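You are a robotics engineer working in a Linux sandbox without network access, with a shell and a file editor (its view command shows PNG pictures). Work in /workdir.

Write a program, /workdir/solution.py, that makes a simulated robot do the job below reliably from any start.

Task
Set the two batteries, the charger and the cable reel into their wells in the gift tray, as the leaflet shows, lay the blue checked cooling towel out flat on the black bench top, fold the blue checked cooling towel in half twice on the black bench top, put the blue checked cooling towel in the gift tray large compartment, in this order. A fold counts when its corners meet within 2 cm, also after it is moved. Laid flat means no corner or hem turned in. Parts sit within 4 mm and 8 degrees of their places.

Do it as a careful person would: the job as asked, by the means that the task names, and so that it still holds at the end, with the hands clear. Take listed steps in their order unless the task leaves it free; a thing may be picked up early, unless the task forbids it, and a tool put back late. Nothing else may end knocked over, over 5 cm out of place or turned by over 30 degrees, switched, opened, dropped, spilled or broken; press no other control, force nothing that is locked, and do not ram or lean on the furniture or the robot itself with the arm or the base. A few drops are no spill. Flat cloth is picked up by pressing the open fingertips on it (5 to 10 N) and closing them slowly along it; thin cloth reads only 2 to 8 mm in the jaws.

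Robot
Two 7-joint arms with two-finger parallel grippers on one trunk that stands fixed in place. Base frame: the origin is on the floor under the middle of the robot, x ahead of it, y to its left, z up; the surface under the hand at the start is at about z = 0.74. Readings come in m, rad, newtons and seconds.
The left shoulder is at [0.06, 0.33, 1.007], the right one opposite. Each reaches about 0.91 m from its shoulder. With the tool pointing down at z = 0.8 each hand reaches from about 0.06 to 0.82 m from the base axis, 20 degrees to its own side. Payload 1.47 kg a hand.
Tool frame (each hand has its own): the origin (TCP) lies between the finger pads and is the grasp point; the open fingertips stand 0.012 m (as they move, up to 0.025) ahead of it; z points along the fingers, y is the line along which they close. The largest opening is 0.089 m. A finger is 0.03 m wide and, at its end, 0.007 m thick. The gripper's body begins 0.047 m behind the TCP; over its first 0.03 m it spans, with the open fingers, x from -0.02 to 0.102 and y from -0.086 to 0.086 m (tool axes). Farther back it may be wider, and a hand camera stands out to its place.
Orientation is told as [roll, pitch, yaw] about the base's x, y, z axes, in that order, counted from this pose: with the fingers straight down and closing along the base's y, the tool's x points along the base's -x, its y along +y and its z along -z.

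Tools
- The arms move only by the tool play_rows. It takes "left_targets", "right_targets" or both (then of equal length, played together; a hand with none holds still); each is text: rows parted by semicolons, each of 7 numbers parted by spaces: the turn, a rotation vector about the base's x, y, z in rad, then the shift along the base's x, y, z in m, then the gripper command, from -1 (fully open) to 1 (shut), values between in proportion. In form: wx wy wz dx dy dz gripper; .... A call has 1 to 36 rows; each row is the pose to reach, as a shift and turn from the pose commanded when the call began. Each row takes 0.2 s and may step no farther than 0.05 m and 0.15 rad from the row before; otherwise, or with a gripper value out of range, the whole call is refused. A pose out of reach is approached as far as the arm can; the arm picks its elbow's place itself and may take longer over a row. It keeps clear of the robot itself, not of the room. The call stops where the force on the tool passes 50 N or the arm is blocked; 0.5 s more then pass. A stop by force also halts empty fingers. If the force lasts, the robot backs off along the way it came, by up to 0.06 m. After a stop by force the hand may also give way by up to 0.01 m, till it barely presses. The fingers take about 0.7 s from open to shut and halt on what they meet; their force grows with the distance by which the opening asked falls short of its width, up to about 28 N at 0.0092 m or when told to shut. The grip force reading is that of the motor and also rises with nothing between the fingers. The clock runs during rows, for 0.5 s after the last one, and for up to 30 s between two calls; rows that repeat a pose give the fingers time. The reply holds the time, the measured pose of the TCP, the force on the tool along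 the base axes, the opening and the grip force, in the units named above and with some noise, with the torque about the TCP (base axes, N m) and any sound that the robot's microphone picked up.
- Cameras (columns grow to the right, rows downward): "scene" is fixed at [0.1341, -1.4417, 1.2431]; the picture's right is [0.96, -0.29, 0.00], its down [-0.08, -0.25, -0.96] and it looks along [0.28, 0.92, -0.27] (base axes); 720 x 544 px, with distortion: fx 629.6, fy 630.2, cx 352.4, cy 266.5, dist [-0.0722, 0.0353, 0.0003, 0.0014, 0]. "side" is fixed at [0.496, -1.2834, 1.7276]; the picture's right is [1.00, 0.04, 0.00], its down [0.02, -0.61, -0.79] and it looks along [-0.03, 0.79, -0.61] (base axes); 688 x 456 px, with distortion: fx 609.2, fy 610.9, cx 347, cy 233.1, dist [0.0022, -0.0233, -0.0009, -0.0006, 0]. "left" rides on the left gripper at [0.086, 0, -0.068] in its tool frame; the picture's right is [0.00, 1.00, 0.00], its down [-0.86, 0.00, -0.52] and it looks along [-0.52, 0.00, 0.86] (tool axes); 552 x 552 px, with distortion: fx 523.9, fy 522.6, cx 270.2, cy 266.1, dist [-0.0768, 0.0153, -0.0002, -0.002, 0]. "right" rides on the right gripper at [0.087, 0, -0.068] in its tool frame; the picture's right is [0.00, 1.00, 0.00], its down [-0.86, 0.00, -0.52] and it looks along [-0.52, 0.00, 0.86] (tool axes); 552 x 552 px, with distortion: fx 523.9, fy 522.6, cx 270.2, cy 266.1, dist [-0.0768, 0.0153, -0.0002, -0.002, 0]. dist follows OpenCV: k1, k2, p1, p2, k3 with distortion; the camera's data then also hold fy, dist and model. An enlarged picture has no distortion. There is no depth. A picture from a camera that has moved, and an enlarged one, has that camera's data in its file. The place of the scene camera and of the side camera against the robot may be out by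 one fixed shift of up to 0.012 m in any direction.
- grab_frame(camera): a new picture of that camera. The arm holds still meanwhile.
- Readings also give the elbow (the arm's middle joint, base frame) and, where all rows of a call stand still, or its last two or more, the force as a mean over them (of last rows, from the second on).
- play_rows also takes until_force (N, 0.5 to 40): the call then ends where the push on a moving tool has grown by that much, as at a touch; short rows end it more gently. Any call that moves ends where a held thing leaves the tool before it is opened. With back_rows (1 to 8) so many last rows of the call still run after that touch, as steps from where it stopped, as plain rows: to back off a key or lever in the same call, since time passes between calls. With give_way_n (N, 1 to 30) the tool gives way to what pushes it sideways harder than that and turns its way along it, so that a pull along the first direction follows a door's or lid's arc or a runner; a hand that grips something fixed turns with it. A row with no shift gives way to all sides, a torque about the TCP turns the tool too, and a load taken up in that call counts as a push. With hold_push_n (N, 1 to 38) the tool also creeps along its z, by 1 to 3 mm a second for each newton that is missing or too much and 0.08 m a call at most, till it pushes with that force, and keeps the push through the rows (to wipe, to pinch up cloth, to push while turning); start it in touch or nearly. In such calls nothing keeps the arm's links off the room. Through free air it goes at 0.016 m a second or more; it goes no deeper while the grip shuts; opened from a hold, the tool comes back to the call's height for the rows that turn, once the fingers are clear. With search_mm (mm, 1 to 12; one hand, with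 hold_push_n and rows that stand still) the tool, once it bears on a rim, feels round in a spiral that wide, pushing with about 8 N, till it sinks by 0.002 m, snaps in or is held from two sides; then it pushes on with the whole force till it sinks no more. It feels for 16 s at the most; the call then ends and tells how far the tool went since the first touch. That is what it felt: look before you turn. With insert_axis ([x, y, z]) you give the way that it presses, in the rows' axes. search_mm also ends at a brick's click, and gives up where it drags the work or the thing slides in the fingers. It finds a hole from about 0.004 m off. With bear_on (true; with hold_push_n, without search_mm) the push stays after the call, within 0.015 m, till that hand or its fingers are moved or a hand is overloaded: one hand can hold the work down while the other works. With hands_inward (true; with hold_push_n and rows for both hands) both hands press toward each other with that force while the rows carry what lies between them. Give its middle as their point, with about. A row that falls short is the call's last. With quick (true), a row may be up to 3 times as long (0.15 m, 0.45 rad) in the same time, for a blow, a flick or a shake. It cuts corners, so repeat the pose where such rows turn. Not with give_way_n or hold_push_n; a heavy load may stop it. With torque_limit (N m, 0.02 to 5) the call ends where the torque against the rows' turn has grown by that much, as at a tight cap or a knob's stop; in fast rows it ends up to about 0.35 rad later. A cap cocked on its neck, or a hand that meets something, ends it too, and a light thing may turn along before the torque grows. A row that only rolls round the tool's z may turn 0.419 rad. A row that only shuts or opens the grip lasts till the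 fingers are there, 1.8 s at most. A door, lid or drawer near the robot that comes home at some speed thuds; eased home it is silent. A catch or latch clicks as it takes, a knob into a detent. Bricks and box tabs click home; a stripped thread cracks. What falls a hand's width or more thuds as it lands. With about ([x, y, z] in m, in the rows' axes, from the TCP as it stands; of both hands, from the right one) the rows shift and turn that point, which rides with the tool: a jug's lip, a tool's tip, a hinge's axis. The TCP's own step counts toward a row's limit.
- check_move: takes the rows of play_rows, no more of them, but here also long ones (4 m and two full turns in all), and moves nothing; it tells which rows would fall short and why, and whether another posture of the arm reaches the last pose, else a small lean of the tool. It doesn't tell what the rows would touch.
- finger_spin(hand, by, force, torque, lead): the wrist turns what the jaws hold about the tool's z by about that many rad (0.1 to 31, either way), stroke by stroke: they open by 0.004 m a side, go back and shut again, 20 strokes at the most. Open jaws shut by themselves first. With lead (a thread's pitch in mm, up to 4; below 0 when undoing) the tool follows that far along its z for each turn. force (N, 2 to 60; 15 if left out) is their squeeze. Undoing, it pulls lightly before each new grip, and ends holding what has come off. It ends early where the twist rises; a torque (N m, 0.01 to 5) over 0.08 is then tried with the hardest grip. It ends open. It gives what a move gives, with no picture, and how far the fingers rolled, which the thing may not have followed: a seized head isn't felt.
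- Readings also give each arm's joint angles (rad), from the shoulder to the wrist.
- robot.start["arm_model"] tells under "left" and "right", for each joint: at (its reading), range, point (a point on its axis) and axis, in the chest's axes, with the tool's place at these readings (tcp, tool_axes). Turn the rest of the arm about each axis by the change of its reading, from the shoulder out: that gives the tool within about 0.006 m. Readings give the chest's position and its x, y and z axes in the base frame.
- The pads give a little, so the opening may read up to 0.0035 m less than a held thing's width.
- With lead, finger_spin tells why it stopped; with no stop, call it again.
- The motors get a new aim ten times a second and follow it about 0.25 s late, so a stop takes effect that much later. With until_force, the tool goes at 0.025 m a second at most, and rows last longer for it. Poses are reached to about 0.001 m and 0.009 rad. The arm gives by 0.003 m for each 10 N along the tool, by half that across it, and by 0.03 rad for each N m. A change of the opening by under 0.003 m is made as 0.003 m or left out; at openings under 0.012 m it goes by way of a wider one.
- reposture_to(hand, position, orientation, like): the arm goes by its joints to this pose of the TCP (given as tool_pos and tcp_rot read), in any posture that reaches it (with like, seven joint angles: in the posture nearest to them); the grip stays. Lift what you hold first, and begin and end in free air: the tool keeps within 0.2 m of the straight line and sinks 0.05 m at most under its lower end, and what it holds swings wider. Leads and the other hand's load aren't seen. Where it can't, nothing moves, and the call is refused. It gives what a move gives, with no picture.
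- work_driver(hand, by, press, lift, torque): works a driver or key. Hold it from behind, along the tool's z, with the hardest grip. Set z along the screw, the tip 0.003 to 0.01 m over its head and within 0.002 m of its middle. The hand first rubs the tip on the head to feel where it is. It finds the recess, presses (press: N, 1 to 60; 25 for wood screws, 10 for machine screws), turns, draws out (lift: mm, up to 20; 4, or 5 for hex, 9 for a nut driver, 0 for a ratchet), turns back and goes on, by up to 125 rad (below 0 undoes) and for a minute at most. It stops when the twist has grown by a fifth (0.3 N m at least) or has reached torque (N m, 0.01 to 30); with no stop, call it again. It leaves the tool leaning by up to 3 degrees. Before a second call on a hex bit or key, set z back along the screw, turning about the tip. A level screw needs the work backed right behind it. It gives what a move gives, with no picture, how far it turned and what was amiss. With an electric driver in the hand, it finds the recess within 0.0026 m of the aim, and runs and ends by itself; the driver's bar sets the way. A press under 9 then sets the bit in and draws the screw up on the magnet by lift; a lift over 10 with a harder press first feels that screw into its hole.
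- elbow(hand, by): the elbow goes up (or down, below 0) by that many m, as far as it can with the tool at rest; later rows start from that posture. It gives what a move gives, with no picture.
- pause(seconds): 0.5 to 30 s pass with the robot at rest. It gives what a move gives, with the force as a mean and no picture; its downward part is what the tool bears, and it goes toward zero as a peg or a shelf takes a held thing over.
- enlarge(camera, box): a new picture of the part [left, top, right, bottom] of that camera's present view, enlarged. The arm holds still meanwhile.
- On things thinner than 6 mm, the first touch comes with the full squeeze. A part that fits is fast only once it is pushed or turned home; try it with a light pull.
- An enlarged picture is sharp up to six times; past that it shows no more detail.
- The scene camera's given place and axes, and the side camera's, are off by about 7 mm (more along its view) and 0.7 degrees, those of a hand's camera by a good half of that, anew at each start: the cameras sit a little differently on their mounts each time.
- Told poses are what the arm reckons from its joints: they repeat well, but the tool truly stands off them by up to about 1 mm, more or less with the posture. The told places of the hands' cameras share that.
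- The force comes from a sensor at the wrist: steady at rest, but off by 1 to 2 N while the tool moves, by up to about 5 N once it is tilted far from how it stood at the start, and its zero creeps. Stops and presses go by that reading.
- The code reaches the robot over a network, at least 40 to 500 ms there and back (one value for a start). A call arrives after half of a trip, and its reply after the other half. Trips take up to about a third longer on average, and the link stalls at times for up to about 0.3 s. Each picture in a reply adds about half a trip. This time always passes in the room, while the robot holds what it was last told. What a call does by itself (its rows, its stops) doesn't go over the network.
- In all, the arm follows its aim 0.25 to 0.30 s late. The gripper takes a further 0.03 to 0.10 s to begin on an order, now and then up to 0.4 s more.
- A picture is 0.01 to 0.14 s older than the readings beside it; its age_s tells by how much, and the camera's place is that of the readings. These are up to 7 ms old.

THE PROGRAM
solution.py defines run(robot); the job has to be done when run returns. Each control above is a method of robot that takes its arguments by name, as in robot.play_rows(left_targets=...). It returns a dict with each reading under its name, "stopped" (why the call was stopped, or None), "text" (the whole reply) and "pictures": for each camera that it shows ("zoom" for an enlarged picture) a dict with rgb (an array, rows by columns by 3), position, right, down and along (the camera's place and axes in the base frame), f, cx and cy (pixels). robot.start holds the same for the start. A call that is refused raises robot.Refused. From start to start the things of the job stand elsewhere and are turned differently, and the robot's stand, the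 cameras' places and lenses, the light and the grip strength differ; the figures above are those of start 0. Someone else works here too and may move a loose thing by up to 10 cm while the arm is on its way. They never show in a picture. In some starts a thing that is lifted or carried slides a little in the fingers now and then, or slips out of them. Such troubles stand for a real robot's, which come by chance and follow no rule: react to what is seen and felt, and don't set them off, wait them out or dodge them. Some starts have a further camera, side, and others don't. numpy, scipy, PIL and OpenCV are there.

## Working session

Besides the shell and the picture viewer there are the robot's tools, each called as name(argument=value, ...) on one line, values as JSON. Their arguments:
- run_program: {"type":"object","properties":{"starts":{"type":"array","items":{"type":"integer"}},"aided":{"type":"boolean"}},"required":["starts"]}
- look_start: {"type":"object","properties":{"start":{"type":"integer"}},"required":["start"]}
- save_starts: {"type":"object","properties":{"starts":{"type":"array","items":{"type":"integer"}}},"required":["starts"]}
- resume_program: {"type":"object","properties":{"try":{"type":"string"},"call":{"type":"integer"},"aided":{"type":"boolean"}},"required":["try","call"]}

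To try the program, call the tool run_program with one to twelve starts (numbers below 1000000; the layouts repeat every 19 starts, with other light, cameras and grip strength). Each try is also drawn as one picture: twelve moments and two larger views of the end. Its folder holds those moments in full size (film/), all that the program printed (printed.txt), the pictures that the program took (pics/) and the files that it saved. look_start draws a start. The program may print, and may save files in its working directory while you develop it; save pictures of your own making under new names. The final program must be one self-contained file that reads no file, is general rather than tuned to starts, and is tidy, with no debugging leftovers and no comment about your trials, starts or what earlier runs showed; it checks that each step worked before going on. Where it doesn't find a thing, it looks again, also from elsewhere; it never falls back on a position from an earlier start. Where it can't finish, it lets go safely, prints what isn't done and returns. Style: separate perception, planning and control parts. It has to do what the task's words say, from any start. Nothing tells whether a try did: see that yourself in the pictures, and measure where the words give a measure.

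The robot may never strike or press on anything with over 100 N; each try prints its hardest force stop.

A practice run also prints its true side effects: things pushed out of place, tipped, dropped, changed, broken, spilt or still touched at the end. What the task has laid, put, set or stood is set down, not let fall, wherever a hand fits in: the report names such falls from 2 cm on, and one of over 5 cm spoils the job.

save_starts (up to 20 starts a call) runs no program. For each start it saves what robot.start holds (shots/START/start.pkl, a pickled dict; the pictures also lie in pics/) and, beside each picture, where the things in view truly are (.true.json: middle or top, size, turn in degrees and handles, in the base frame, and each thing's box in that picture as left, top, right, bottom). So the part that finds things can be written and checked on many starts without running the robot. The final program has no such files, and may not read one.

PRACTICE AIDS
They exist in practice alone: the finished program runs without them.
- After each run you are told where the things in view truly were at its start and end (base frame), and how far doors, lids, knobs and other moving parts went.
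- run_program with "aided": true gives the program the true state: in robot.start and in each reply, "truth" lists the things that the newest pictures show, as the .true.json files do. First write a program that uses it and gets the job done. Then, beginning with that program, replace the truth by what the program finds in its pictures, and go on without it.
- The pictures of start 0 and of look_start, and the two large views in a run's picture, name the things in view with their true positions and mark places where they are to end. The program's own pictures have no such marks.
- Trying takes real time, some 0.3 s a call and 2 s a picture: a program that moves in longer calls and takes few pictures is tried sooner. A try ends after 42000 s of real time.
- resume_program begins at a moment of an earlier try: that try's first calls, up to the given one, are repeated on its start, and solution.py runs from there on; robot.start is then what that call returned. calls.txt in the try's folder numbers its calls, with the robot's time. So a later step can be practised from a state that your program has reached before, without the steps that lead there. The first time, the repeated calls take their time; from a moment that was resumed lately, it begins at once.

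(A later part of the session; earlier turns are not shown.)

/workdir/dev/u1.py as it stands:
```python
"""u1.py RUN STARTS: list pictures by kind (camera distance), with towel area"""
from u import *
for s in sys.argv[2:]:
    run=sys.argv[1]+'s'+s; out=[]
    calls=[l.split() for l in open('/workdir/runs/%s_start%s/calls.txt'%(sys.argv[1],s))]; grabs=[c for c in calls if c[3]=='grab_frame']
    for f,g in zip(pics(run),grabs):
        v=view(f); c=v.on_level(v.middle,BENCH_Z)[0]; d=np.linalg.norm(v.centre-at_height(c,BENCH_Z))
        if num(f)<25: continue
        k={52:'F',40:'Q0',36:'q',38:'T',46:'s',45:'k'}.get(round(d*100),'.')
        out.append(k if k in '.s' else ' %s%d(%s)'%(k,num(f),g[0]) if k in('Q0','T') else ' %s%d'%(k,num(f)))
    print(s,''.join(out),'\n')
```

```bash
cd /workdir/dev; cat b_cloth.py
```

```text
# ---------------------------------------------------------------- perception: the towel

TOWEL_LONG, TOWEL_SHORT = 0.395, 0.295
FLAT, HALF, QUARTER = (TOWEL_SHORT, TOWEL_LONG), (0.148, TOWEL_LONG), (0.149, 0.2)  # depth and width on the bench
CHECK = 0.03
CLOTH_Z = BENCH_Z + 0.001


def find_bench_edge(view):
    """How far ahead the bench begins, as told by the brown strip along its edge. None if that is not seen."""
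    ahead = np.arange(0.12, 0.6, 0.002)
    x, y = np.meshgrid(ahead, view.on_level(view.middle, BENCH_Z)[0, 1] + np.linspace(-0.1, 0.1, 51), indexing="ij")
    points = np.dstack([x, y, np.full(x.shape, BENCH_Z)])
    red, _, blue = np.moveaxis(view.sample(points), -1, 0)
    brown = ndimage.uniform_filter1d(np.median((red - blue) / (red + blue + 10), axis=1), 3)
    ridge = (brown - np.maximum(np.roll(brown, 6), np.roll(brown, -6))) * (view.shows(points, 15).mean(axis=1) > 0.7)
    return ahead[ridge.argmax()] if ridge.max() > 0.05 else None


@dataclass(eq=False)
class Corner:
    """A corner of the towel's outline. `blunt` is how much of its tip is missing (m)."""
    p: np.ndarray
    inward: np.ndarray
    blunt: float = 0.0
    score: float = 0.0

    @property
    def edges(self):
        """The directions in which its two edges leave it, counter-clockwise."""
        return np.array([heading(angle_of(self.inward) + turn) for turn in (-math.pi / 4, math.pi / 4)])

    def gap_to(self, other):
        return np.linalg.norm(self.p - other.p)


@dataclass
class Shape:
    """The four-sided figure that an outline follows, counter-clockwise from its near right corner.

    `ragged` is how far the outline strays from its sides, away from the corners."""
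    corners: list
    ragged: float

    @property
    def points(self):
        return np.array([corner.p for corner in self.corners])

    @property
    def middle(self):
        return self.points.mean(axis=0)

    @property
    def sides(self):
        return np.linalg.norm(np.roll(self.points, -1, axis=0) - self.points, axis=1)

    def middle_of(self, side):
        """The middle of a side, facing inward."""
        index = ("right", "far", "left", "near").index(side)
        a, b = self.points[index], self.points[(index + 1) % 4]
        return Corner((a + b) / 2, left_of(unit(b - a)))

    def is_like(self, size, slack=0.012):
        """Whether it is a neat rectangle of this depth and width."""
        return np.abs(self.sides - size * 2).max() < slack and self.ragged < 0.8 * slack


def fit_line(points):
    """A point on the best line through some points, its direction from first to last, and the scatter."""
    middle = points.mean(axis=0)
    _, spread, axes = np.linalg.svd(points - middle, full_matrices=False)
    return middle, axes[0] * np.sign(axes[0] @ (points[-1] - points[0])), spread[1] / math.sqrt(len(points))


def crossing(a, along_a, b, along_b):
    return a + along_a * ((b - a) @ left_of(along_b)) / (along_a @ left_of(along_b))


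class Sheet:
    """The towel as one picture shows it, mapped onto a level plane. `allowed` tells where it may lie."""
    SPACING = 0.002

    def __init__(self, view, allowed, z=CLOTH_Z):
        self.view, self.z = view, z
        middle = view.on_level(view.middle, z)[0]
        self.cell = max(np.linalg.norm(at_height(middle, z) - view.centre) / 480, 0.0005)
        self.origin = middle - 340 * self.cell
        grid = self.origin + self.cell * np.stack(np.meshgrid(np.arange(680), np.arange(680)), axis=-1)
        grid = np.dstack([grid, np.full(grid.shape[:2], z)])
        self.rgb = cv2.GaussianBlur(view.sample(grid), (0, 0), 0.8)
        self.known = view.shows(grid) & allowed(grid)
        self.blueness = (self.rgb[..., 2] - self.rgb[..., 0]) / (self.rgb[..., 2] + self.rgb[..., 0] + 20)
        self.mask = self._segment()
        self.area = self.mask.sum() * self.cell ** 2
        self.outline, self.sure = self._trace()

    def _segment(self):
        blue = self.known & (self.blueness > 0.17) & (self.rgb[..., 2] > 50)
        if blue.sum() < 100:
            return np.zeros_like(blue)
        light = self.rgb[..., 2]
        size = round(0.07 / self.cell) | 1
        near = cv2.dilate(blue.astype(np.uint8), np.ones((size, size))) > 0
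        ground = self._ground_light(self.known & ~near)
        level = ground + 0.4 * (np.median(light[blue]) - ground)
        mask = self.known & near & ((light > level) | (self.blueness > 0.12) & (light > (level + ground) / 2))
        labels, count = ndimage.label(cv2.morphologyEx(mask.astype(np.uint8), cv2.MORPH_OPEN, np.ones((3, 3))))
        if not count:
            return np.zeros_like(blue)
        return ndimage.binary_fill_holes(labels == 1 + np.argmax(ndimage.sum(blue, labels, range(1, count + 1))))

    def _ground_light(self, bare):
        """How light the bench is at each place, glare included, as told by the bare stretches around it."""
        light = self.rgb[..., 2]
        usual = np.median(light[bare]) if bare.any() else 40.0
        total, weight = (ndimage.uniform_filter(image, round(0.11 / self.cell)) for image in (light * bare, 1.0 * bare))
        return np.clip((total + 0.01 * usual) / (weight + 0.01), usual, usual + 60)

    def _trace(self):
        """The outline, counter-clockwise at even spacing, and where it is not just the end of the view."""
        contours, _ = cv2.findContours(self.mask.astype(np.uint8), cv2.RETR_EXTERNAL, cv2.CHAIN_APPROX_NONE)
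        if self.area < 4e-4:
            return np.zeros((0, 2)), np.zeros(0, bool)
        cells = max(contours, key=len).reshape(-1, 2)[::-1]
        points = self.origin + self.cell * ndimage.gaussian_filter1d(cells.astype(float), 1.0, axis=0, mode="wrap")
        run = np.concatenate([[0], np.cumsum(np.linalg.norm(np.diff(points, axis=0), axis=1))])
        at = np.arange(0, run[-1], self.SPACING)
        outline = np.column_stack([np.interp(at, run, points[:, k]) for k in (0, 1)])
        return outline, self.value(cv2.erode(self.known.astype(np.uint8), np.ones((7, 7))), outline) > 0

    def lies_as(self, other):
        return np.linalg.norm(self.outline.mean(axis=0) - other.outline.mean(axis=0)) < 0.003

    def value(self, image, points):
        cells = np.clip(np.round((np.asarray(points) - self.origin) / self.cell).astype(int), 0, len(image) - 1)
        return image[cells[..., 1], cells[..., 0]]

    def check_waves(self, p, first, second, size=CHECK):
        """The check's waves along two directions in a square patch: size near 1 where it lies flat and square."""
        steps = np.arange(0.002, 0.002 + size, 0.001) + 0.0005
        patch = self.value(self.blueness, p + steps[:, None, None] * first + steps[:, None] * second)
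        patch = (patch - patch.mean()) / (patch.std() + 1e-3)
        wave = np.exp(-2j * math.pi * steps / CHECK)
        return 2.3 * np.array([(patch.mean(axis=1) * wave).mean(), (patch.mean(axis=0) * wave).mean()]) * math.sqrt(2)

    def corner_at(self, index, skip, span):
        """The corner formed by the outline's stretches before and after a point, if they are square."""
        lines = []
        for way in (1, -1):
            at = (index + way * np.arange(round(skip / self.SPACING), round(span / self.SPACING) + 1)) % len(self.outline)
            if not self.sure[at].all():
                return None
            lines.append(fit_line(self.outline[at]))
        (a, first, rough_a), (b, second, rough_b) = lines
        skew = wrap(angle_of(second) - angle_of(first) - math.pi / 2)
        if abs(skew) > 0.4 or max(rough_a, rough_b) > 0.0015:
            return None
        p, inward = crossing(a, first, b, second), unit(first + second)
        score = np.abs(self.check_waves(p, first, second)).min() - 1.2 * abs(skew) - 250 * max(rough_a, rough_b)
        return Corner(p, inward, self.bluntness(p, inward), score)

    def bluntness(self, p, inward):
        offsets = self.outline - p
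        return max(0.0, np.min(offsets[np.linalg.norm(offsets, axis=1) < 0.06] @ inward, initial=0.06))

    def corners(self):
        """The outline's square corners at which the check runs with both edges, best first."""
        count, found = len(self.outline), []
        if count < 60:
            return []
        before, after = self.outline - np.roll(self.outline, 15, axis=0), np.roll(self.outline, -15, axis=0) - self.outline
        turn = np.arctan2(before[:, 0] * after[:, 1] - before[:, 1] * after[:, 0], np.sum(before * after, axis=1))
        for index in np.flatnonzero(turn > 0.7)[::2]:
            for skip, span, handicap in ((0.005, 0.03, 0.1), (0.006, 0.05, 0.0), (0.02, 0.06, 0.1)):
                corner = self.corner_at(index, skip, span)
                if corner and corner.blunt < 0.03:
                    found.append(replace(corner, score=corner.score - handicap))
        found.sort(key=lambda corner: -corner.score)
        best = []
        for corner in found:
            if corner.score > -0.2 and all(np.linalg.norm(corner.p - other.p) > 0.025 for other in best):
                best.append(corner)
        return best

    def corner_near(self, guess):
        """The outline's corner that matches a guess, or else the guess."""
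        return next((corner for corner in self.corners if corner.score > 0.4 and corner.gap_to(guess) < 0.015
                     and corner.inward @ guess.inward > 0.9), guess)

    def corner_phases(self):
        """For each corner of the flat towel, the phases with which the check's waves leave it along its edges."""
        points, sides = self.shape.points, []
        for a, b in zip(points, np.roll(points, -1, axis=0)):
            along = unit(b - a)
            sides.append(np.mean([self.check_waves(a + along * at, along, left_of(along), 2 * CHECK)[1]
                                  for at in np.arange(CHECK, np.linalg.norm(b - a) - 3 * CHECK, CHECK)]))
        return [np.angle([sides[k - 1], sides[k]]) for k in range(4)]

    def corner_by_check(self, guess, phases):
        """Where, within half a check of a guess, the top layer's check has its corner. A bent tip does not affect this."""
        corner, skip = guess, 0.014
        for _ in range(2):
            middle = corner.p + (skip + CHECK) * corner.edges.sum(axis=0)
            turned = [Corner(middle, heading(angle_of(guess.inward) + turn)) for turn in np.arange(-0.25, 0.26, 0.01)]
            waves = [self.check_waves(middle - CHECK * c.edges.sum(axis=0), *c.edges, 2 * CHECK) for c in turned]
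            best, wave = max(zip(turned, waves), key=lambda pair: np.abs(pair[1]).sum())
            depth = wrap(CHECK + (np.angle(wave) - phases) * CHECK / (2 * math.pi), best.edges @ (middle - guess.p), CHECK)
            corner = Corner(middle - depth @ best.edges, best.inward, score=np.abs(wave).min())
        return corner

    def edge_near(self, p, across, along):
        """How far `across` from a point the cloth begins, on a short stretch `along` from there, also in the tray."""
        steps = np.arange(-0.035, 0.025, 0.0005)
        points = p + steps[:, None, None] * across + np.arange(0.012, 0.047, 0.001)[:, None] * along
        blue = np.percentile(self.value(self.blueness, points), 65, axis=1)
        ground = max(blue[:6].mean(), 0.0)
        blur = 5.0 * (self.cell - 0.0007)
        return blur + steps[np.argmax(blue > ground + 0.3 * (np.percentile(blue[-60:], 15) - ground) + 0.02)]

    def outermost(self, corner):
        """The corner that the edges of all layers together make near a given one."""
        depths = [self.edge_near(corner.p, *edges) for edges in (corner.edges, corner.edges[::-1])]
        return Corner(corner.p + depths @ corner.edges, corner.inward)

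    def stack_at(self, guess, phases, edge, checks, behind=0.007):
        """At a corner where layers lie on each other: the top layer's corner and the outermost one.

        The top layer's check is followed along one `edge` from some `checks` away, where its crease keeps it in place.
        Along that edge, its corner is taken to lie about so far `behind` the outermost one."""
        outer = self.outermost(self.outermost(guess))
        along, across = outer.edges[edge], outer.edges[1 - edge]
        start = outer.p + (checks * CHECK + behind) * along
        top = replace(outer, p=start + (self.edge_near(start, across, along) + 0.002) * across)
        for _ in range(checks):
            top = self.corner_by_check(top, phases)
            top.p -= CHECK * top.edges[edge]
        return self.corner_by_check(top, phases), outer

    def tip_at(self, p):
        """The outline's point `p` as a corner that faces the cloth around it."""
        cloth = self.origin + self.cell * np.argwhere(self.mask)[::7, ::-1]
        return Corner(p, unit((cloth[np.linalg.norm(cloth - p, axis=1) < 0.05] - p).sum(axis=0)))

    def tip_farthest_from(self, p):
        tip = self.tip_at(self.outline[np.argmax(np.linalg.norm(self.outline - p, axis=1))])
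        return next((corner for corner in self.corners if corner.score > 0.6 and corner.gap_to(tip) < 0.02), tip)

    def shape(self):
        """The four-sided figure that fits the outline, or None where that is nothing like a rectangle."""
        if len(self.outline) < 60:
            return None
        box = cv2.minAreaRect(np.float32(self.outline * 1000))
        if self.area < 0.75e-6 * box[1][0] * box[1][1]:
            return None
        points = cv2.boxPoints(box).astype(float) / 1000
        points = points[np.argsort([angle_of(p - points.mean(axis=0)) for p in points])]
        for band in (0.04, 0.012, 0.006):
            lines, ragged = [], 0.0
            for a, b in zip(points, np.roll(points, -1, axis=0)):
                along, off = ((self.outline - a) @ np.column_stack([unit(b - a), left_of(unit(b - a))])).T
                beside = (along > 0.022) & (along < np.linalg.norm(b - a) - 0.022) & (off < 0.06)
                near = np.flatnonzero(beside & (np.abs(off) < band))
                if len(near) < 12:
                    return None
                lines.append(fit_line(self.outline[near[np.argsort(along[near])]])[:2])
                ragged = max(ragged, np.abs(off[beside]).max())
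            points = np.array([crossing(*lines[k - 1], *lines[k]) for k in range(4)])
        inwards = [unit(lines[k][1] - lines[k - 1][1]) for k in range(4)]
        return Shape([Corner(p, inward, self.bluntness(p, inward)) for p, inward in zip(points, inwards)], ragged)


def blue_cloth(view, tray):
    """Points on the towel's blue checks. Unlike a Sheet, this also holds on the light ground of the tray."""
    cells = np.stack(np.meshgrid(np.arange(-150, 151), np.arange(-150, 151)), axis=-1)
    points = view.on_level(view.middle, BENCH_Z)[0] + 0.002 * cells
    points = np.dstack([points, np.full(points.shape[:2], TRAY_FLOOR + 0.005)])
    red, _, blue = np.moveaxis(view.sample(points, cv2.GaussianBlur(view.rgb, (0, 0), 1.2)), -1, 0)
    among_wells = tray.covers(points, 0.01) & (tray.local(points)[..., 1] < DIVIDER_Y - 0.004)
    mask = (blue - red > 0.1 * (blue + red + 40)) & view.shows(points) & ~among_wells & ~tray.in_leaflet_zone(points)
    mask = cv2.morphologyEx(mask.astype(np.uint8), cv2.MORPH_OPEN, disc(3))
    labels, count = ndimage.label(cv2.morphologyEx(mask, cv2.MORPH_CLOSE, disc(13)))
    return max((points[labels == label][:, :2] for label in range(1, count + 1)), key=len, default=np.zeros((0, 2)))


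def is_folded_twice(cloth):
    if len(cloth) < 1000:
        return False
    _, _, length, width = bounding_box(cloth)
    return -0.025 < length - QUARTER[1] < 0.022 and -0.025 < width - QUARTER[0] < 0.022


def room_in_compartment(cloth, tray):
    """How far the towel stays clear of the large compartment's walls; below 0 where it reaches over them."""
    return np.min(COMPARTMENT_HALF - np.abs(tray.local(cloth) - [0.0, COMPARTMENT_Y]))


def leading_corner(cloth, near):
    """The corner of a folded towel that is nearest to a place, and the bearing of the diagonal toward it."""
    middle, lie, length, width = bounding_box(cloth)
    along, across = (way * np.sign(way @ (near - middle)) for way in (heading(lie), left_of(heading(lie))))
    diagonal = along * length + across * width
    return Corner(middle + diagonal / 2, -unit(along + across)), angle_of(diagonal)
```

```bash
cd /workdir/dev; cat x5.py mk.sh dbg2.py; cat mkf.py | head -60; ls /workdir/runs | tail -8
```

```text
_run = run
_ci = ClothHandler.__init__
def _init(s, b):
    _ci(s, b); note('edge', s.area.edge, s.area.middle, 'call', _D.calls); _D.area = s.area
    pickle.dump((b.tray.centre, b.tray.yaw, b.eyes.mount, s.area.edge), open('state.pkl', 'wb'))
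ClothHandler.__init__ = _init
trace(ClothHandler, 'shake_out'); trace(Folder, 'put_in_tray', 'fold_twice')
FORCE = False
def force(name):
    f = getattr(Folder, name); n = [0]
    def g(s):
        r = f(s); n[0] += 1
        if n[0] == 1 and not _D.again: note('FORCED', name, r); return False
        return r
    setattr(Folder, name, g)
_D.again = False
_so = ClothHandler.shake_out
def _shake(s):
    _D.again = _D.again or _D.folded; return _so(s)
ClothHandler.shake_out = _shake
_D.folded = False
_fi = Folder.__init__
def _finit(s, *a):
    _D.again = _D.folded; _D.folded = True; _fi(s, *a)
Folder.__init__ = _finit
def run(robot):
    import os, re
    m = re.search(r'start(\d+)', os.getcwd())
    if FORCE: force('put_in_tray' if not m or int(m[1]) % 3 else 'fold_twice')
    pickle.dump({a: b for a, b in robot.start.items() if a not in ('pictures', 'truth', 'text')}, open('record.pkl', 'wb'))
    try: _run(Counting(robot))
    except Exception:
        import traceback; note('CRASH', traceback.format_exc()); print('CRASH')
    note('END', _D.arms.reading['clock'], time.time() - T0)
#!/bin/bash
cd /workdir/dev; cat a_head.py b_see.py b_tray.py $(ls b_cloth.py 2>/dev/null) c_plan.py $(ls c_cloth.py 2>/dev/null) d_ctl.py e_parts.py $(ls e_cloth.py 2>/dev/null) dbg2.py "$@" > ../solution.py; python3 -m py_compile ../solution.py


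# ---- debug layer (not in the final file)
import time, pickle
T0 = time.time()
np.set_printoptions(precision=3, suppress=True, linewidth=200)
def _fmt(x):
    if isinstance(x, (float, np.floating)): return "%.3f" % x
    if isinstance(x, (tuple, list)): return "(" + " ".join(_fmt(v) for v in x) + ")"
    return str(x)
def note(*a):
    with open("log.txt", "a") as f: f.write(" ".join(_fmt(x) for x in a) + "\n")
class _D: n = 0; calls = 0; truth = None; arms = None; area = None
_take0 = Arms._take
def _take(s, r): _D.arms = s; _take0(s, r)
Arms._take = _take
_move0 = Arms.move
def _move(s, paths, **k):
    r = _move0(s, paths, **k)
    for h, p in paths.items():
        g = p if isinstance(p, Pose) else list(p)[-1]
        if not r and 'hold_push_n' not in k and (np.linalg.norm(g.p - s.pose[h].p) > 0.009 or g.turn_to(s.pose[h]) > 0.05):
            note('SHORT', h, g.p, g.yaw, g.lean, s.pose[h].p, s.pose[h].yaw, s.pose[h].lean, s.reading[h + '_joint angles'])
    if r and 'changed by as much' not in r: note('STOP', r, s.reading['clock'], *[s.pose[h].p for h in paths])
    return r
Arms.move = _move
def _look(s, hand):
    r = s.robot.grab_frame(camera=hand)
    pic = dict(r['pictures'][hand]); pic['truth'] = _D.truth = r.get('truth'); pic['mount'] = s.mount[hand]
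    if _D.area: pic['area'] = (_D.area.edge, _D.area.tray.centre, _D.area.tray.yaw)
    pic['pose'] = {h: vars(p) for h, p in _D.arms.pose.items()}
    pickle.dump(pic, open('snap_%03d_%s.pkl' % (_D.n, hand), 'wb')); _D.n += 1
    return View(pic, s.mount[hand])
Eyes.look = _look
def trace(cls, *names):
    for name in names:
        def wrapped(*a, _f=getattr(cls, name), _n=name, **k):
            r = _f(*a, **k)
            d = (r.p, r.yaw, r.misfit * 1000) if isinstance(r, Part) else r if isinstance(r, (bool, float, type(None), np.bool_)) else type(r).__name__
            note('<', _n, 'snap', _D.n, 't %.0f real %.0f' % (_D.arms.reading['clock'], time.time() - T0), d)
            return r
        setattr(cls, name, wrapped)
_fm = fit_mount
def fit_mount(s):
    m, e = _fm(s); note('mount', s[0][1].kind.name, (m * 1000).round(1), e.round(1)); return m, e
trace(Bench, 'get_to_know')
trace(PartSetter, 'try_to_set')
def check_held(e, tray, old, o):
    ts = [t for t in _D.truth or [] if e.kind.name in t['name']]
    t = min(ts, key=lambda t: np.linalg.norm(t['centre'] - e.p), default=None)
    note('held', e.kind.name[:3], _D.n - 1, t and ((t['centre'] - e.p) * 1000).round(1), t and t['tilt'], 'o', o, 'tray', ((tray.centre - old.centre) * 1000).round(1), tray.quality)
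STILL = 1.0
def towel_truth():
    t = [t for t in _D.truth or [] if 'towel' in t['name']]
    if not t: return t
    c = np.array(t[0]['own_corners']); d = np.linalg.norm(c[:, None] - c, axis=2).max()
    return (str(c.round(3).tolist()).replace(' ', ''), t[0].get('lies_open'), 'spread %.0f' % (d * 1000) if d < 0.1 else '')
def resumed_bench(robot):
    """Rebuilds the program's state at a resumed moment from /workdir/dev/state."""
    b = Bench(robot)
    for h, sg in (('left', 1), ('right', -1)):
        j = robot.start[h + '_joint angles']
        b.arms.pose[h].yaw = wrap(b.arms.pose[h].yaw, angle_of(wrist_offset(h, b.arms.pose[h])) + sg * (math.pi + j[6]))
        if b.arms.opening(h) < 0.012 and robot.start[h + '_grip_force'] > 10: b.arms.pose[h].opening = 0.
    return b
CAP = 11000
mm = lambda v: (np.asarray(v) * 1000).round().astype(int)
def tips():
    t = [t for t in _D.truth or [] if 'towel' in t['name']]
    if not t: return ''
    c = np.array(t[0]['own_corners']); D = np.linalg.norm(c[:, None] - c, axis=2); f = lambda v: '%d,%d,%d' % tuple(mm(v))
    if D.max() < .15: return ' '.join(f(v - [*c.mean(0)[:2], .741]) for v in c) + ' SPREAD %.0f' % (D.max() * 1000)
    o = np.argsort(c[:, 1]); return ' '.join('%d%d:%s z%d' % (*sorted(p), f(c[max(p)] - c[min(p)]), 1000 * c[p, 2].max() - 741) for p in (o[:2], o[2:]))
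trace(Spreader, 'lay_out', 'lay_triangle', 'trail')
_sv = ClothHandler.survey
def _survey(s, *a, **k):
    _D.area = s.area
    if time.time() - T0 > CAP: raise Unfinished('time cap')
    r = _sv(s, *a, **k); sh = r.shape
    note('survey', _D.n - 1, 'call', _D.calls, r.area / TOWEL_LONG / TOWEL_SHORT, sh and ((sh.sides * 1000).round(), round(sh.ragged * 1000), [round(c.blunt * 1000) for c in sh.corners]), *((towel_truth() or []) if r.area > .07 or not sh else [tips()])); return r
ClothHandler.survey = _survey
def zoom(a, h, box=(176, 270, 376, 470)):
    r = a.robot.enlarge(camera=h, box=list(box))
    pic = dict(r['pictures']['zoom']); pic['truth'] = _D.truth = r.get('truth')
    pickle.dump(pic, open('snap_%03d_z%s.pkl' % (_D.n, h[0]), 'wb')); _D.n += 1
def peek(cloth, tag, hand='left'):
    cloth.eyes.look(hand); note(tag, _D.n - 1, *(towel_truth() or []), *[(tips_of(cloth.arms.pose[h]), cloth.arms.force(h)) for h in HANDS if cloth.holds(h)])
class Counting:
    def __init__(s, robot): s._r = robot
    def __getattr__(s, n):
        v = getattr(s._r, n)
        if n in ('start', 'Refused'): return v
        def f(**k):
            _D.calls += 1
            try: r = v(**k)
            except s._r.Refused as e:
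                pickle.dump((n, k, None), open('record.pkl', 'ab')); note('REFUSED', n, str(e)[:100]); raise
            pickle.dump((n, k, {a: b for a, b in r.items() if a not in ('pictures', 'truth', 'text')}), open('record.pkl', 'ab'))
            return r
        return f
def scene(c, p, half=45, cam='scene'):
    pic = c.arms.robot.grab_frame(camera=cam)['pictures'][cam]; u, v = View(pic).pixels(p)
    r = c.arms.robot.enlarge(camera=cam, box=[int(u - half), int(v - half), int(u + half), int(v + half)])
    pic = dict(r['pictures']['zoom']); pic['truth'] = _D.truth = r.get('truth')
    pickle.dump(pic, open('snap_%03d_zs.pkl' % _D.n, 'wb')); _D.n += 1
_tr0 = Arms.travel
def _travel(s, goals, clear=0.0):
    j0 = {h: s.reading[h + '_joint angles'] for h in goals}
    r = _tr0(s, goals, clear)
    for h in goals:
        j = s.reading[h + '_joint angles']
        if JOINTS and (abs(j[2]) > 0.7 or abs(j[4]) > 0.7): note('J', h, s.pose[h].p, s.pose[h].yaw, np.round(j0[h][:6], 1), np.round(j[:6], 1))
    return r
Arms.travel = _travel
JOINTS = False
def true_part(kind, xy):
    ts = [t for t in _D.truth or [] if kind.name in t['name']]
    if kind is BATTERY and len(ts) > 1: return [(t['centre'], t['tilt']) for t in ts]
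    return [(t['centre'], t['yaw'], t['tilt']) for t in ts]
trace(PartSetter, 'clear_tray', 'take_out')
def rel(tag, cloth=None, hand=None):
    """corners relative to the lowest one, mm"""
    t = [t for t in _D.truth or [] if 'towel' in t['name']]
    if not t: return note(tag, _D.n - 1, 'no truth')
    c = np.array(t[0]['own_corners']); d = np.linalg.norm(c[:, None] - c, axis=2).max()
    note(tag, _D.n - 1, c.mean(0)[:2], ' '.join('%d,%d,%d' % tuple(v) for v in ((c - [*c.mean(0)[:2], .741]) * 1000).round()), 'SPREAD %.0f' % (d * 1000))
"""mkf.py [OUT]: the final file = dev parts without their debug statements"""
import re, sys
s = ''.join(open('/workdir/dev/%s.py' % f).read() for f in 'a_head b_see b_tray b_cloth c_plan c_cloth d_ctl e_parts e_cloth'.split())
s = re.sub(r'\n +(note|check_held)\(.*', '', s)
assert not re.search(r'\b(note|_D|mm|towel_truth|true_part|peek|stage)\(|_D\.', s)
open(sys.argv[1] if len(sys.argv) > 1 else '/workdir/solution.py', 'w').write(s)
099_start119
099_start120
099_start121
099_start122
099_start123
099_start124
099_start125
099_start126
```

```bash
cd /workdir/dev; cat u.py; python3 u1.py 099 116 | tail -30; python3 u.py 3 500 0.06 099s116:1491,1500,1509,1557
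```

```text
"""helpers for unaided runs: pictures from pics/"""
from env import *
import json,re
def pics(run):
    r,s=run.split('s'); return sorted((f for f in glob.glob('/workdir/runs/%s_start%s/pics/*.png'%(r,s)) if num(f)),key=num)
def pic(f):
    p=json.load(open(f[:-4]+'.json')); p['rgb']=cv2.imread(f)[...,::-1].copy(); return p
def num(f): return int(os.path.basename(f).split('_')[0])
def view(f): return View(pic(f),np.zeros(6))
def plan(f,half=.15,N=380,z=.745,c=None):
    v=view(f); c=v.on_level(v.middle,z)[0] if c is None else c
    g=(np.arange(N)-N/2)*2*half/N; X,Y=np.meshgrid(c[0]-g,c[1]-g,indexing='ij')
    return np.clip(v.sample(np.dstack([X,Y,np.full(X.shape,z)]))[...,::-1],0,255).astype(np.uint8).copy()
if __name__=='__main__':
    # u.py COLS SIZE HALF run:nums|a-b   (HALF 0 = raw)
    ims=[];lab=[]; half=float(sys.argv[3])
    for a in sys.argv[4:]:
        run,nums=a.split(':'); F={num(f):f for f in pics(run)}
        for t in nums.split(','):
            lo,_,hi=t.partition('-')
            for n in range(int(lo),int(hi or lo)+1):
                if n in F: ims.append(plan(F[n],half,int(sys.argv[2])) if half else cv2.imread(F[n])); lab.append('%s:%d'%(run[4:],n))
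    mont('/workdir/v/a.jpg',ims,int(sys.argv[1]),int(sys.argv[2]),labels=lab)
116 ............ k62............. k155 F162 F165.s.s. F239. F262 F265.s.s F328. F354 F357.s. F413. F439 F442.s.s. F520 F550.. F588 F591 F605 F620 F634 F649 F662 k665 F685.s.s F740.s.s F792.s.s. F869 F882.. F923 F937. Q0957(891) q982 q992 q1001 F1004 k1007 F1030.s.s F1085.s.s. F1163. F1184 F1187. F1209 F1212.s.s. F1288 F1309.. F1346.. F1386 F1408.. F1441 F1455. Q01475(1400) q1500 q1509. k1523. T1544(1468) T1555(1479) q1557 
```

```bash
cd /workdir/dev; python3 u.py 2 700 0.13 099s116:1475,1500,1509,1557
```

```text
(no output)
```

View /workdir/v/a.jpg

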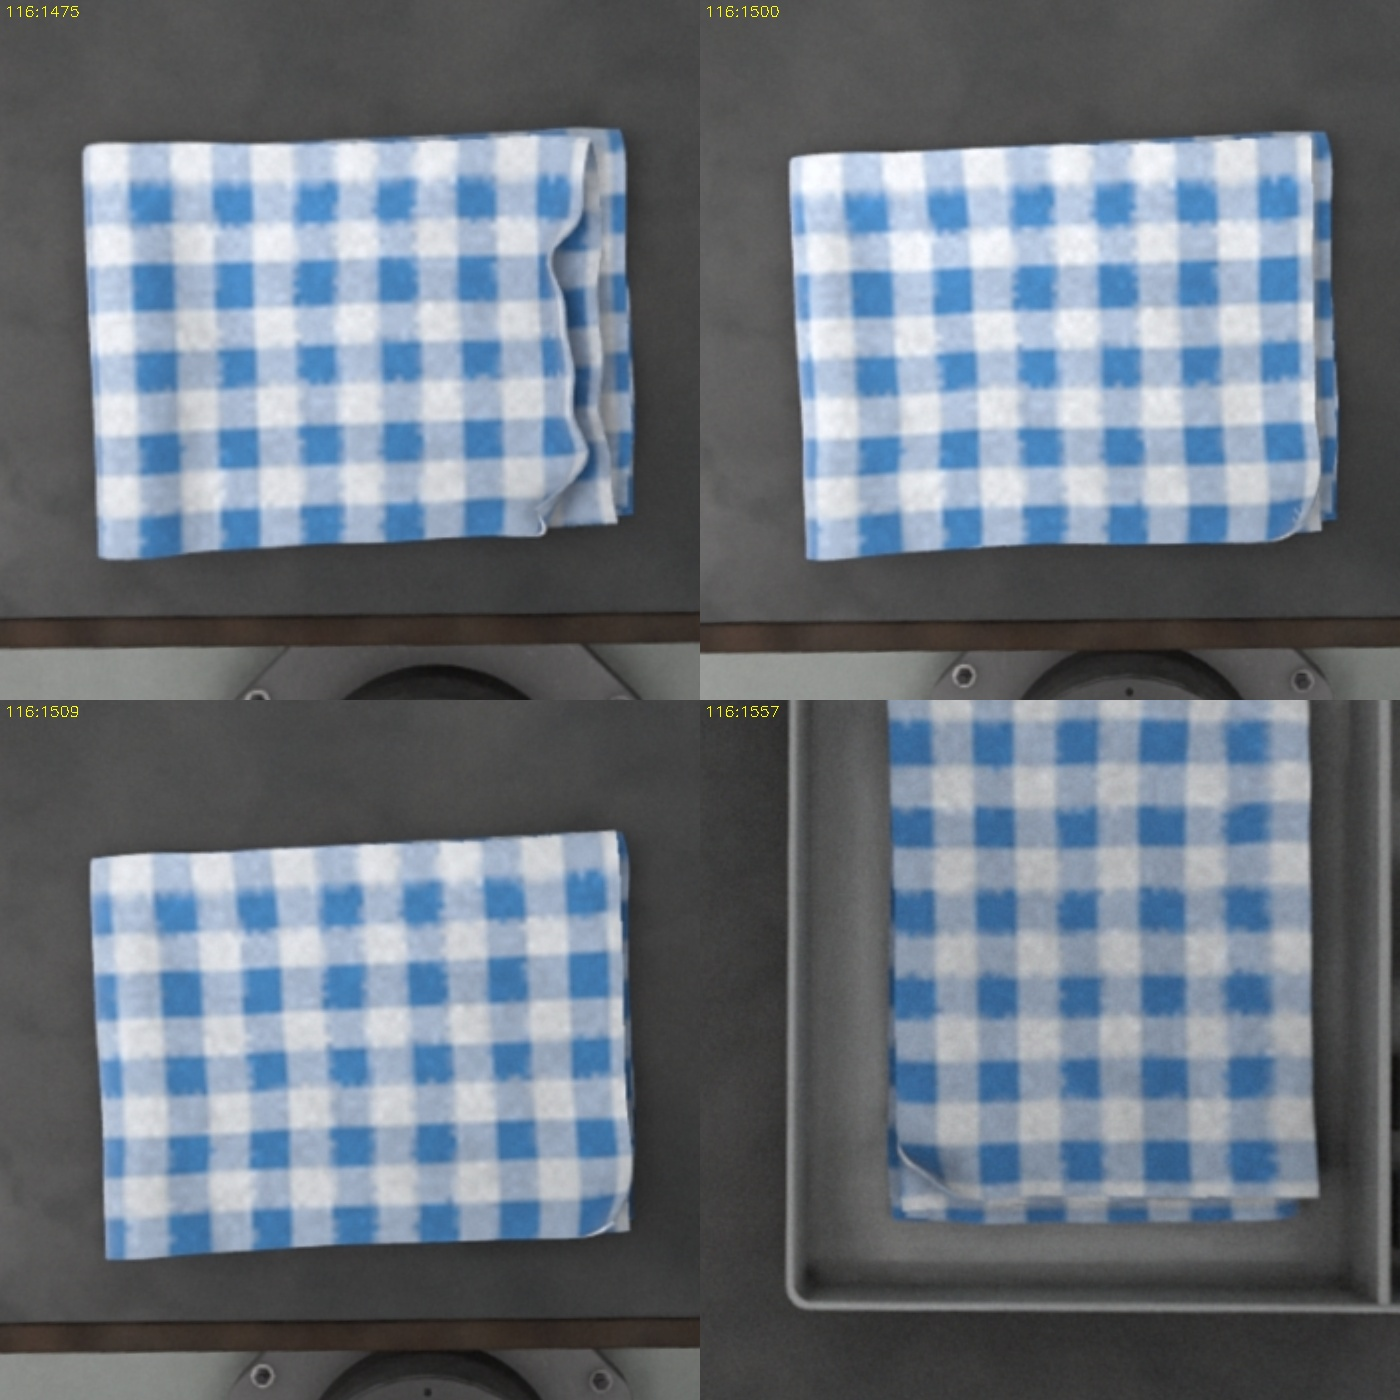

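```bash
cd /workdir/dev; python3 u1.py 099 122 115 117 126; python3 u1.py 098 105 104 110; cat u1.py
```

```text
122 ........... k60............. k145..... k201 F206 F211.s.s F274.s.s. F352 F375.. F410 F425. Q0453(405) q479 q489 q498 F511 k514 F534.s. F583 F586.s.s. F665.. F706 F719.. F752 F766. Q0786(726) q812 q821. k835. T873(811) q875 k878 F900.s.s F958.s.s. F1028.. F1063 F1085 F1098.. F1131 F1146 F1149 k1152 F1171.s.s F1225.. F1262.. F1309.. F1345.. F1381.. F1418.. F1454.. F1490.. F1526.. F1563.. F1598.. F1634.. F1669.. F1705.. F1745. F1769 F1772. F1797 F1800. F1824 F1827. F1851 F1854.s.s F1907.s.s 

115 ............. k63............... k170 F175 F181. F229 F234.s. F291.s. F333.s.s. F412.. F455.. F493.. F544.. F583 F605.. F642 F664.. F703 F725.. F759 F773. Q0792(730) q818 q827. k842. T862(798) T874(809) q876 k879 F900.s.s F961.s.s. F1033 F1055.. F1087 F1102. Q01121(1051) q1146 q1156 q1165 q1174 q1183 F1192 k1195 F1215.s. F1265 F1268.. F1310.. F1343 F1357. Q01376(1302) q1401. k1416. T1437(1362) T1444(1369) q1446 

117 .............. k68............. k166 F171 F175.s.s. F257 F280.. F320 F342 F356.. F391 F406. Q0426(374) q453 q463. k477. T515(459) T522(466) q524 k527 F549 F552.s.s F609.s.s. F680 F693.. F732.. F778.. F817.. F854.. F890.. F927.. F966.. F1003.. F1039.. F1077.. F1113.. F1149.. F1185.. F1220.. F1256.. F1293.. F1328.. F1365.. F1400.s. F1447.s.s F1507.s.s F1560. 

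126 ............ k63............ k152 F158 F163.s. F221.. F263 F286.. F321 F336. Q0356(310) q383 q392. k407. T428(377) T435(384) q437 k440 F462. F487 F491.s.s F545.s.s. F618 F632.. F666 F681. Q0700(639) q726 q735 q744 q754 q763. k777. T799(735) q801 

105 ............ k60........................ k216 F221 F224.s.s F285.s.s. F363 F377.. F412 F427. Q0455(406) q483 q492 q502 F505 k508 F528.s.s F593.s.s. F665 F696.. F734 F755.. F790 F805. Q0824(762) q851. k865. T894(830) T901(837) q903 k906 F928.s.s F987.. F1030.. F1066 F1095.. F1129 F1143. Q01171(1101) q1197 q1206. k1221. T1247(1176) T1254(1183) q1256 

104 ............ k60................ k158 k160 k162 F169 F172.s.s. F249 F281.. F317 F332. Q0352(307) q380 q391. k406. T432(383) T439(390) q441 k445 F467 F470.s. F522.s.s F578.s.s F633.s.s F690.. F733 F755.. F795 F816.. F853 F856 F871 F885 F899 F913 F926 k929 F948.s. F1001. F1026 F1029. F1055 F1058. F1082 F1085.s.s F1136 F1139.s.s F1193.s.s. F1266 F1288.. F1330 F1345. Q01364(1291) 

110 ........... k59............... k154 F160 F163.s.s F229.. F270.. F310 F324.. F361 F364 F367.. F405.. F444 F466 F480.. F517 F520 F535 F550 F564 F579 F593 k597 F616.s.s F676.s.s. F749 F763.. F797 F811. Q0830(768) F833 k836 F856.s.s. F928.. F969.. F1007.. F1044 F1057 F1060.. F1099 F1120.. F1153 F1167 F1180 F1194 F1207 F1220 k1223 F1242. F1267 F1270. F1294 F1297. F1321 F1324. F1347 F1350. F1374.s.s. F1446 F1460.. F1502 F1516. Q01536(1461) 

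"""u1.py RUN STARTS: list pictures by kind (camera distance), with towel area"""
from u import *
for s in sys.argv[2:]:
    run=sys.argv[1]+'s'+s; out=[]
    calls=[l.split() for l in open('/workdir/runs/%s_start%s/calls.txt'%(sys.argv[1],s))]; grabs=[c for c in calls if c[3]=='grab_frame']
    for f,g in zip(pics(run),grabs):
        v=view(f); c=v.on_level(v.middle,BENCH_Z)[0]; d=np.linalg.norm(v.centre-at_height(c,BENCH_Z))
        if num(f)<25: continue
        k={52:'F',40:'Q0',36:'q',38:'T',46:'s',45:'k'}.get(round(d*100),'.')
        out.append(k if k in '.s' else ' %s%d(%s)'%(k,num(f),g[0]) if k in('Q0','T') else ' %s%d'%(k,num(f)))
    print(s,''.join(out),'\n')
```

```bash
cd /workdir/dev; python3 u.py 4 480 0.16 099s122:453,479,489,498 098s105:455,483,492,502 099s115:1121,1146,1165,1183
```

```text
(no output)
```

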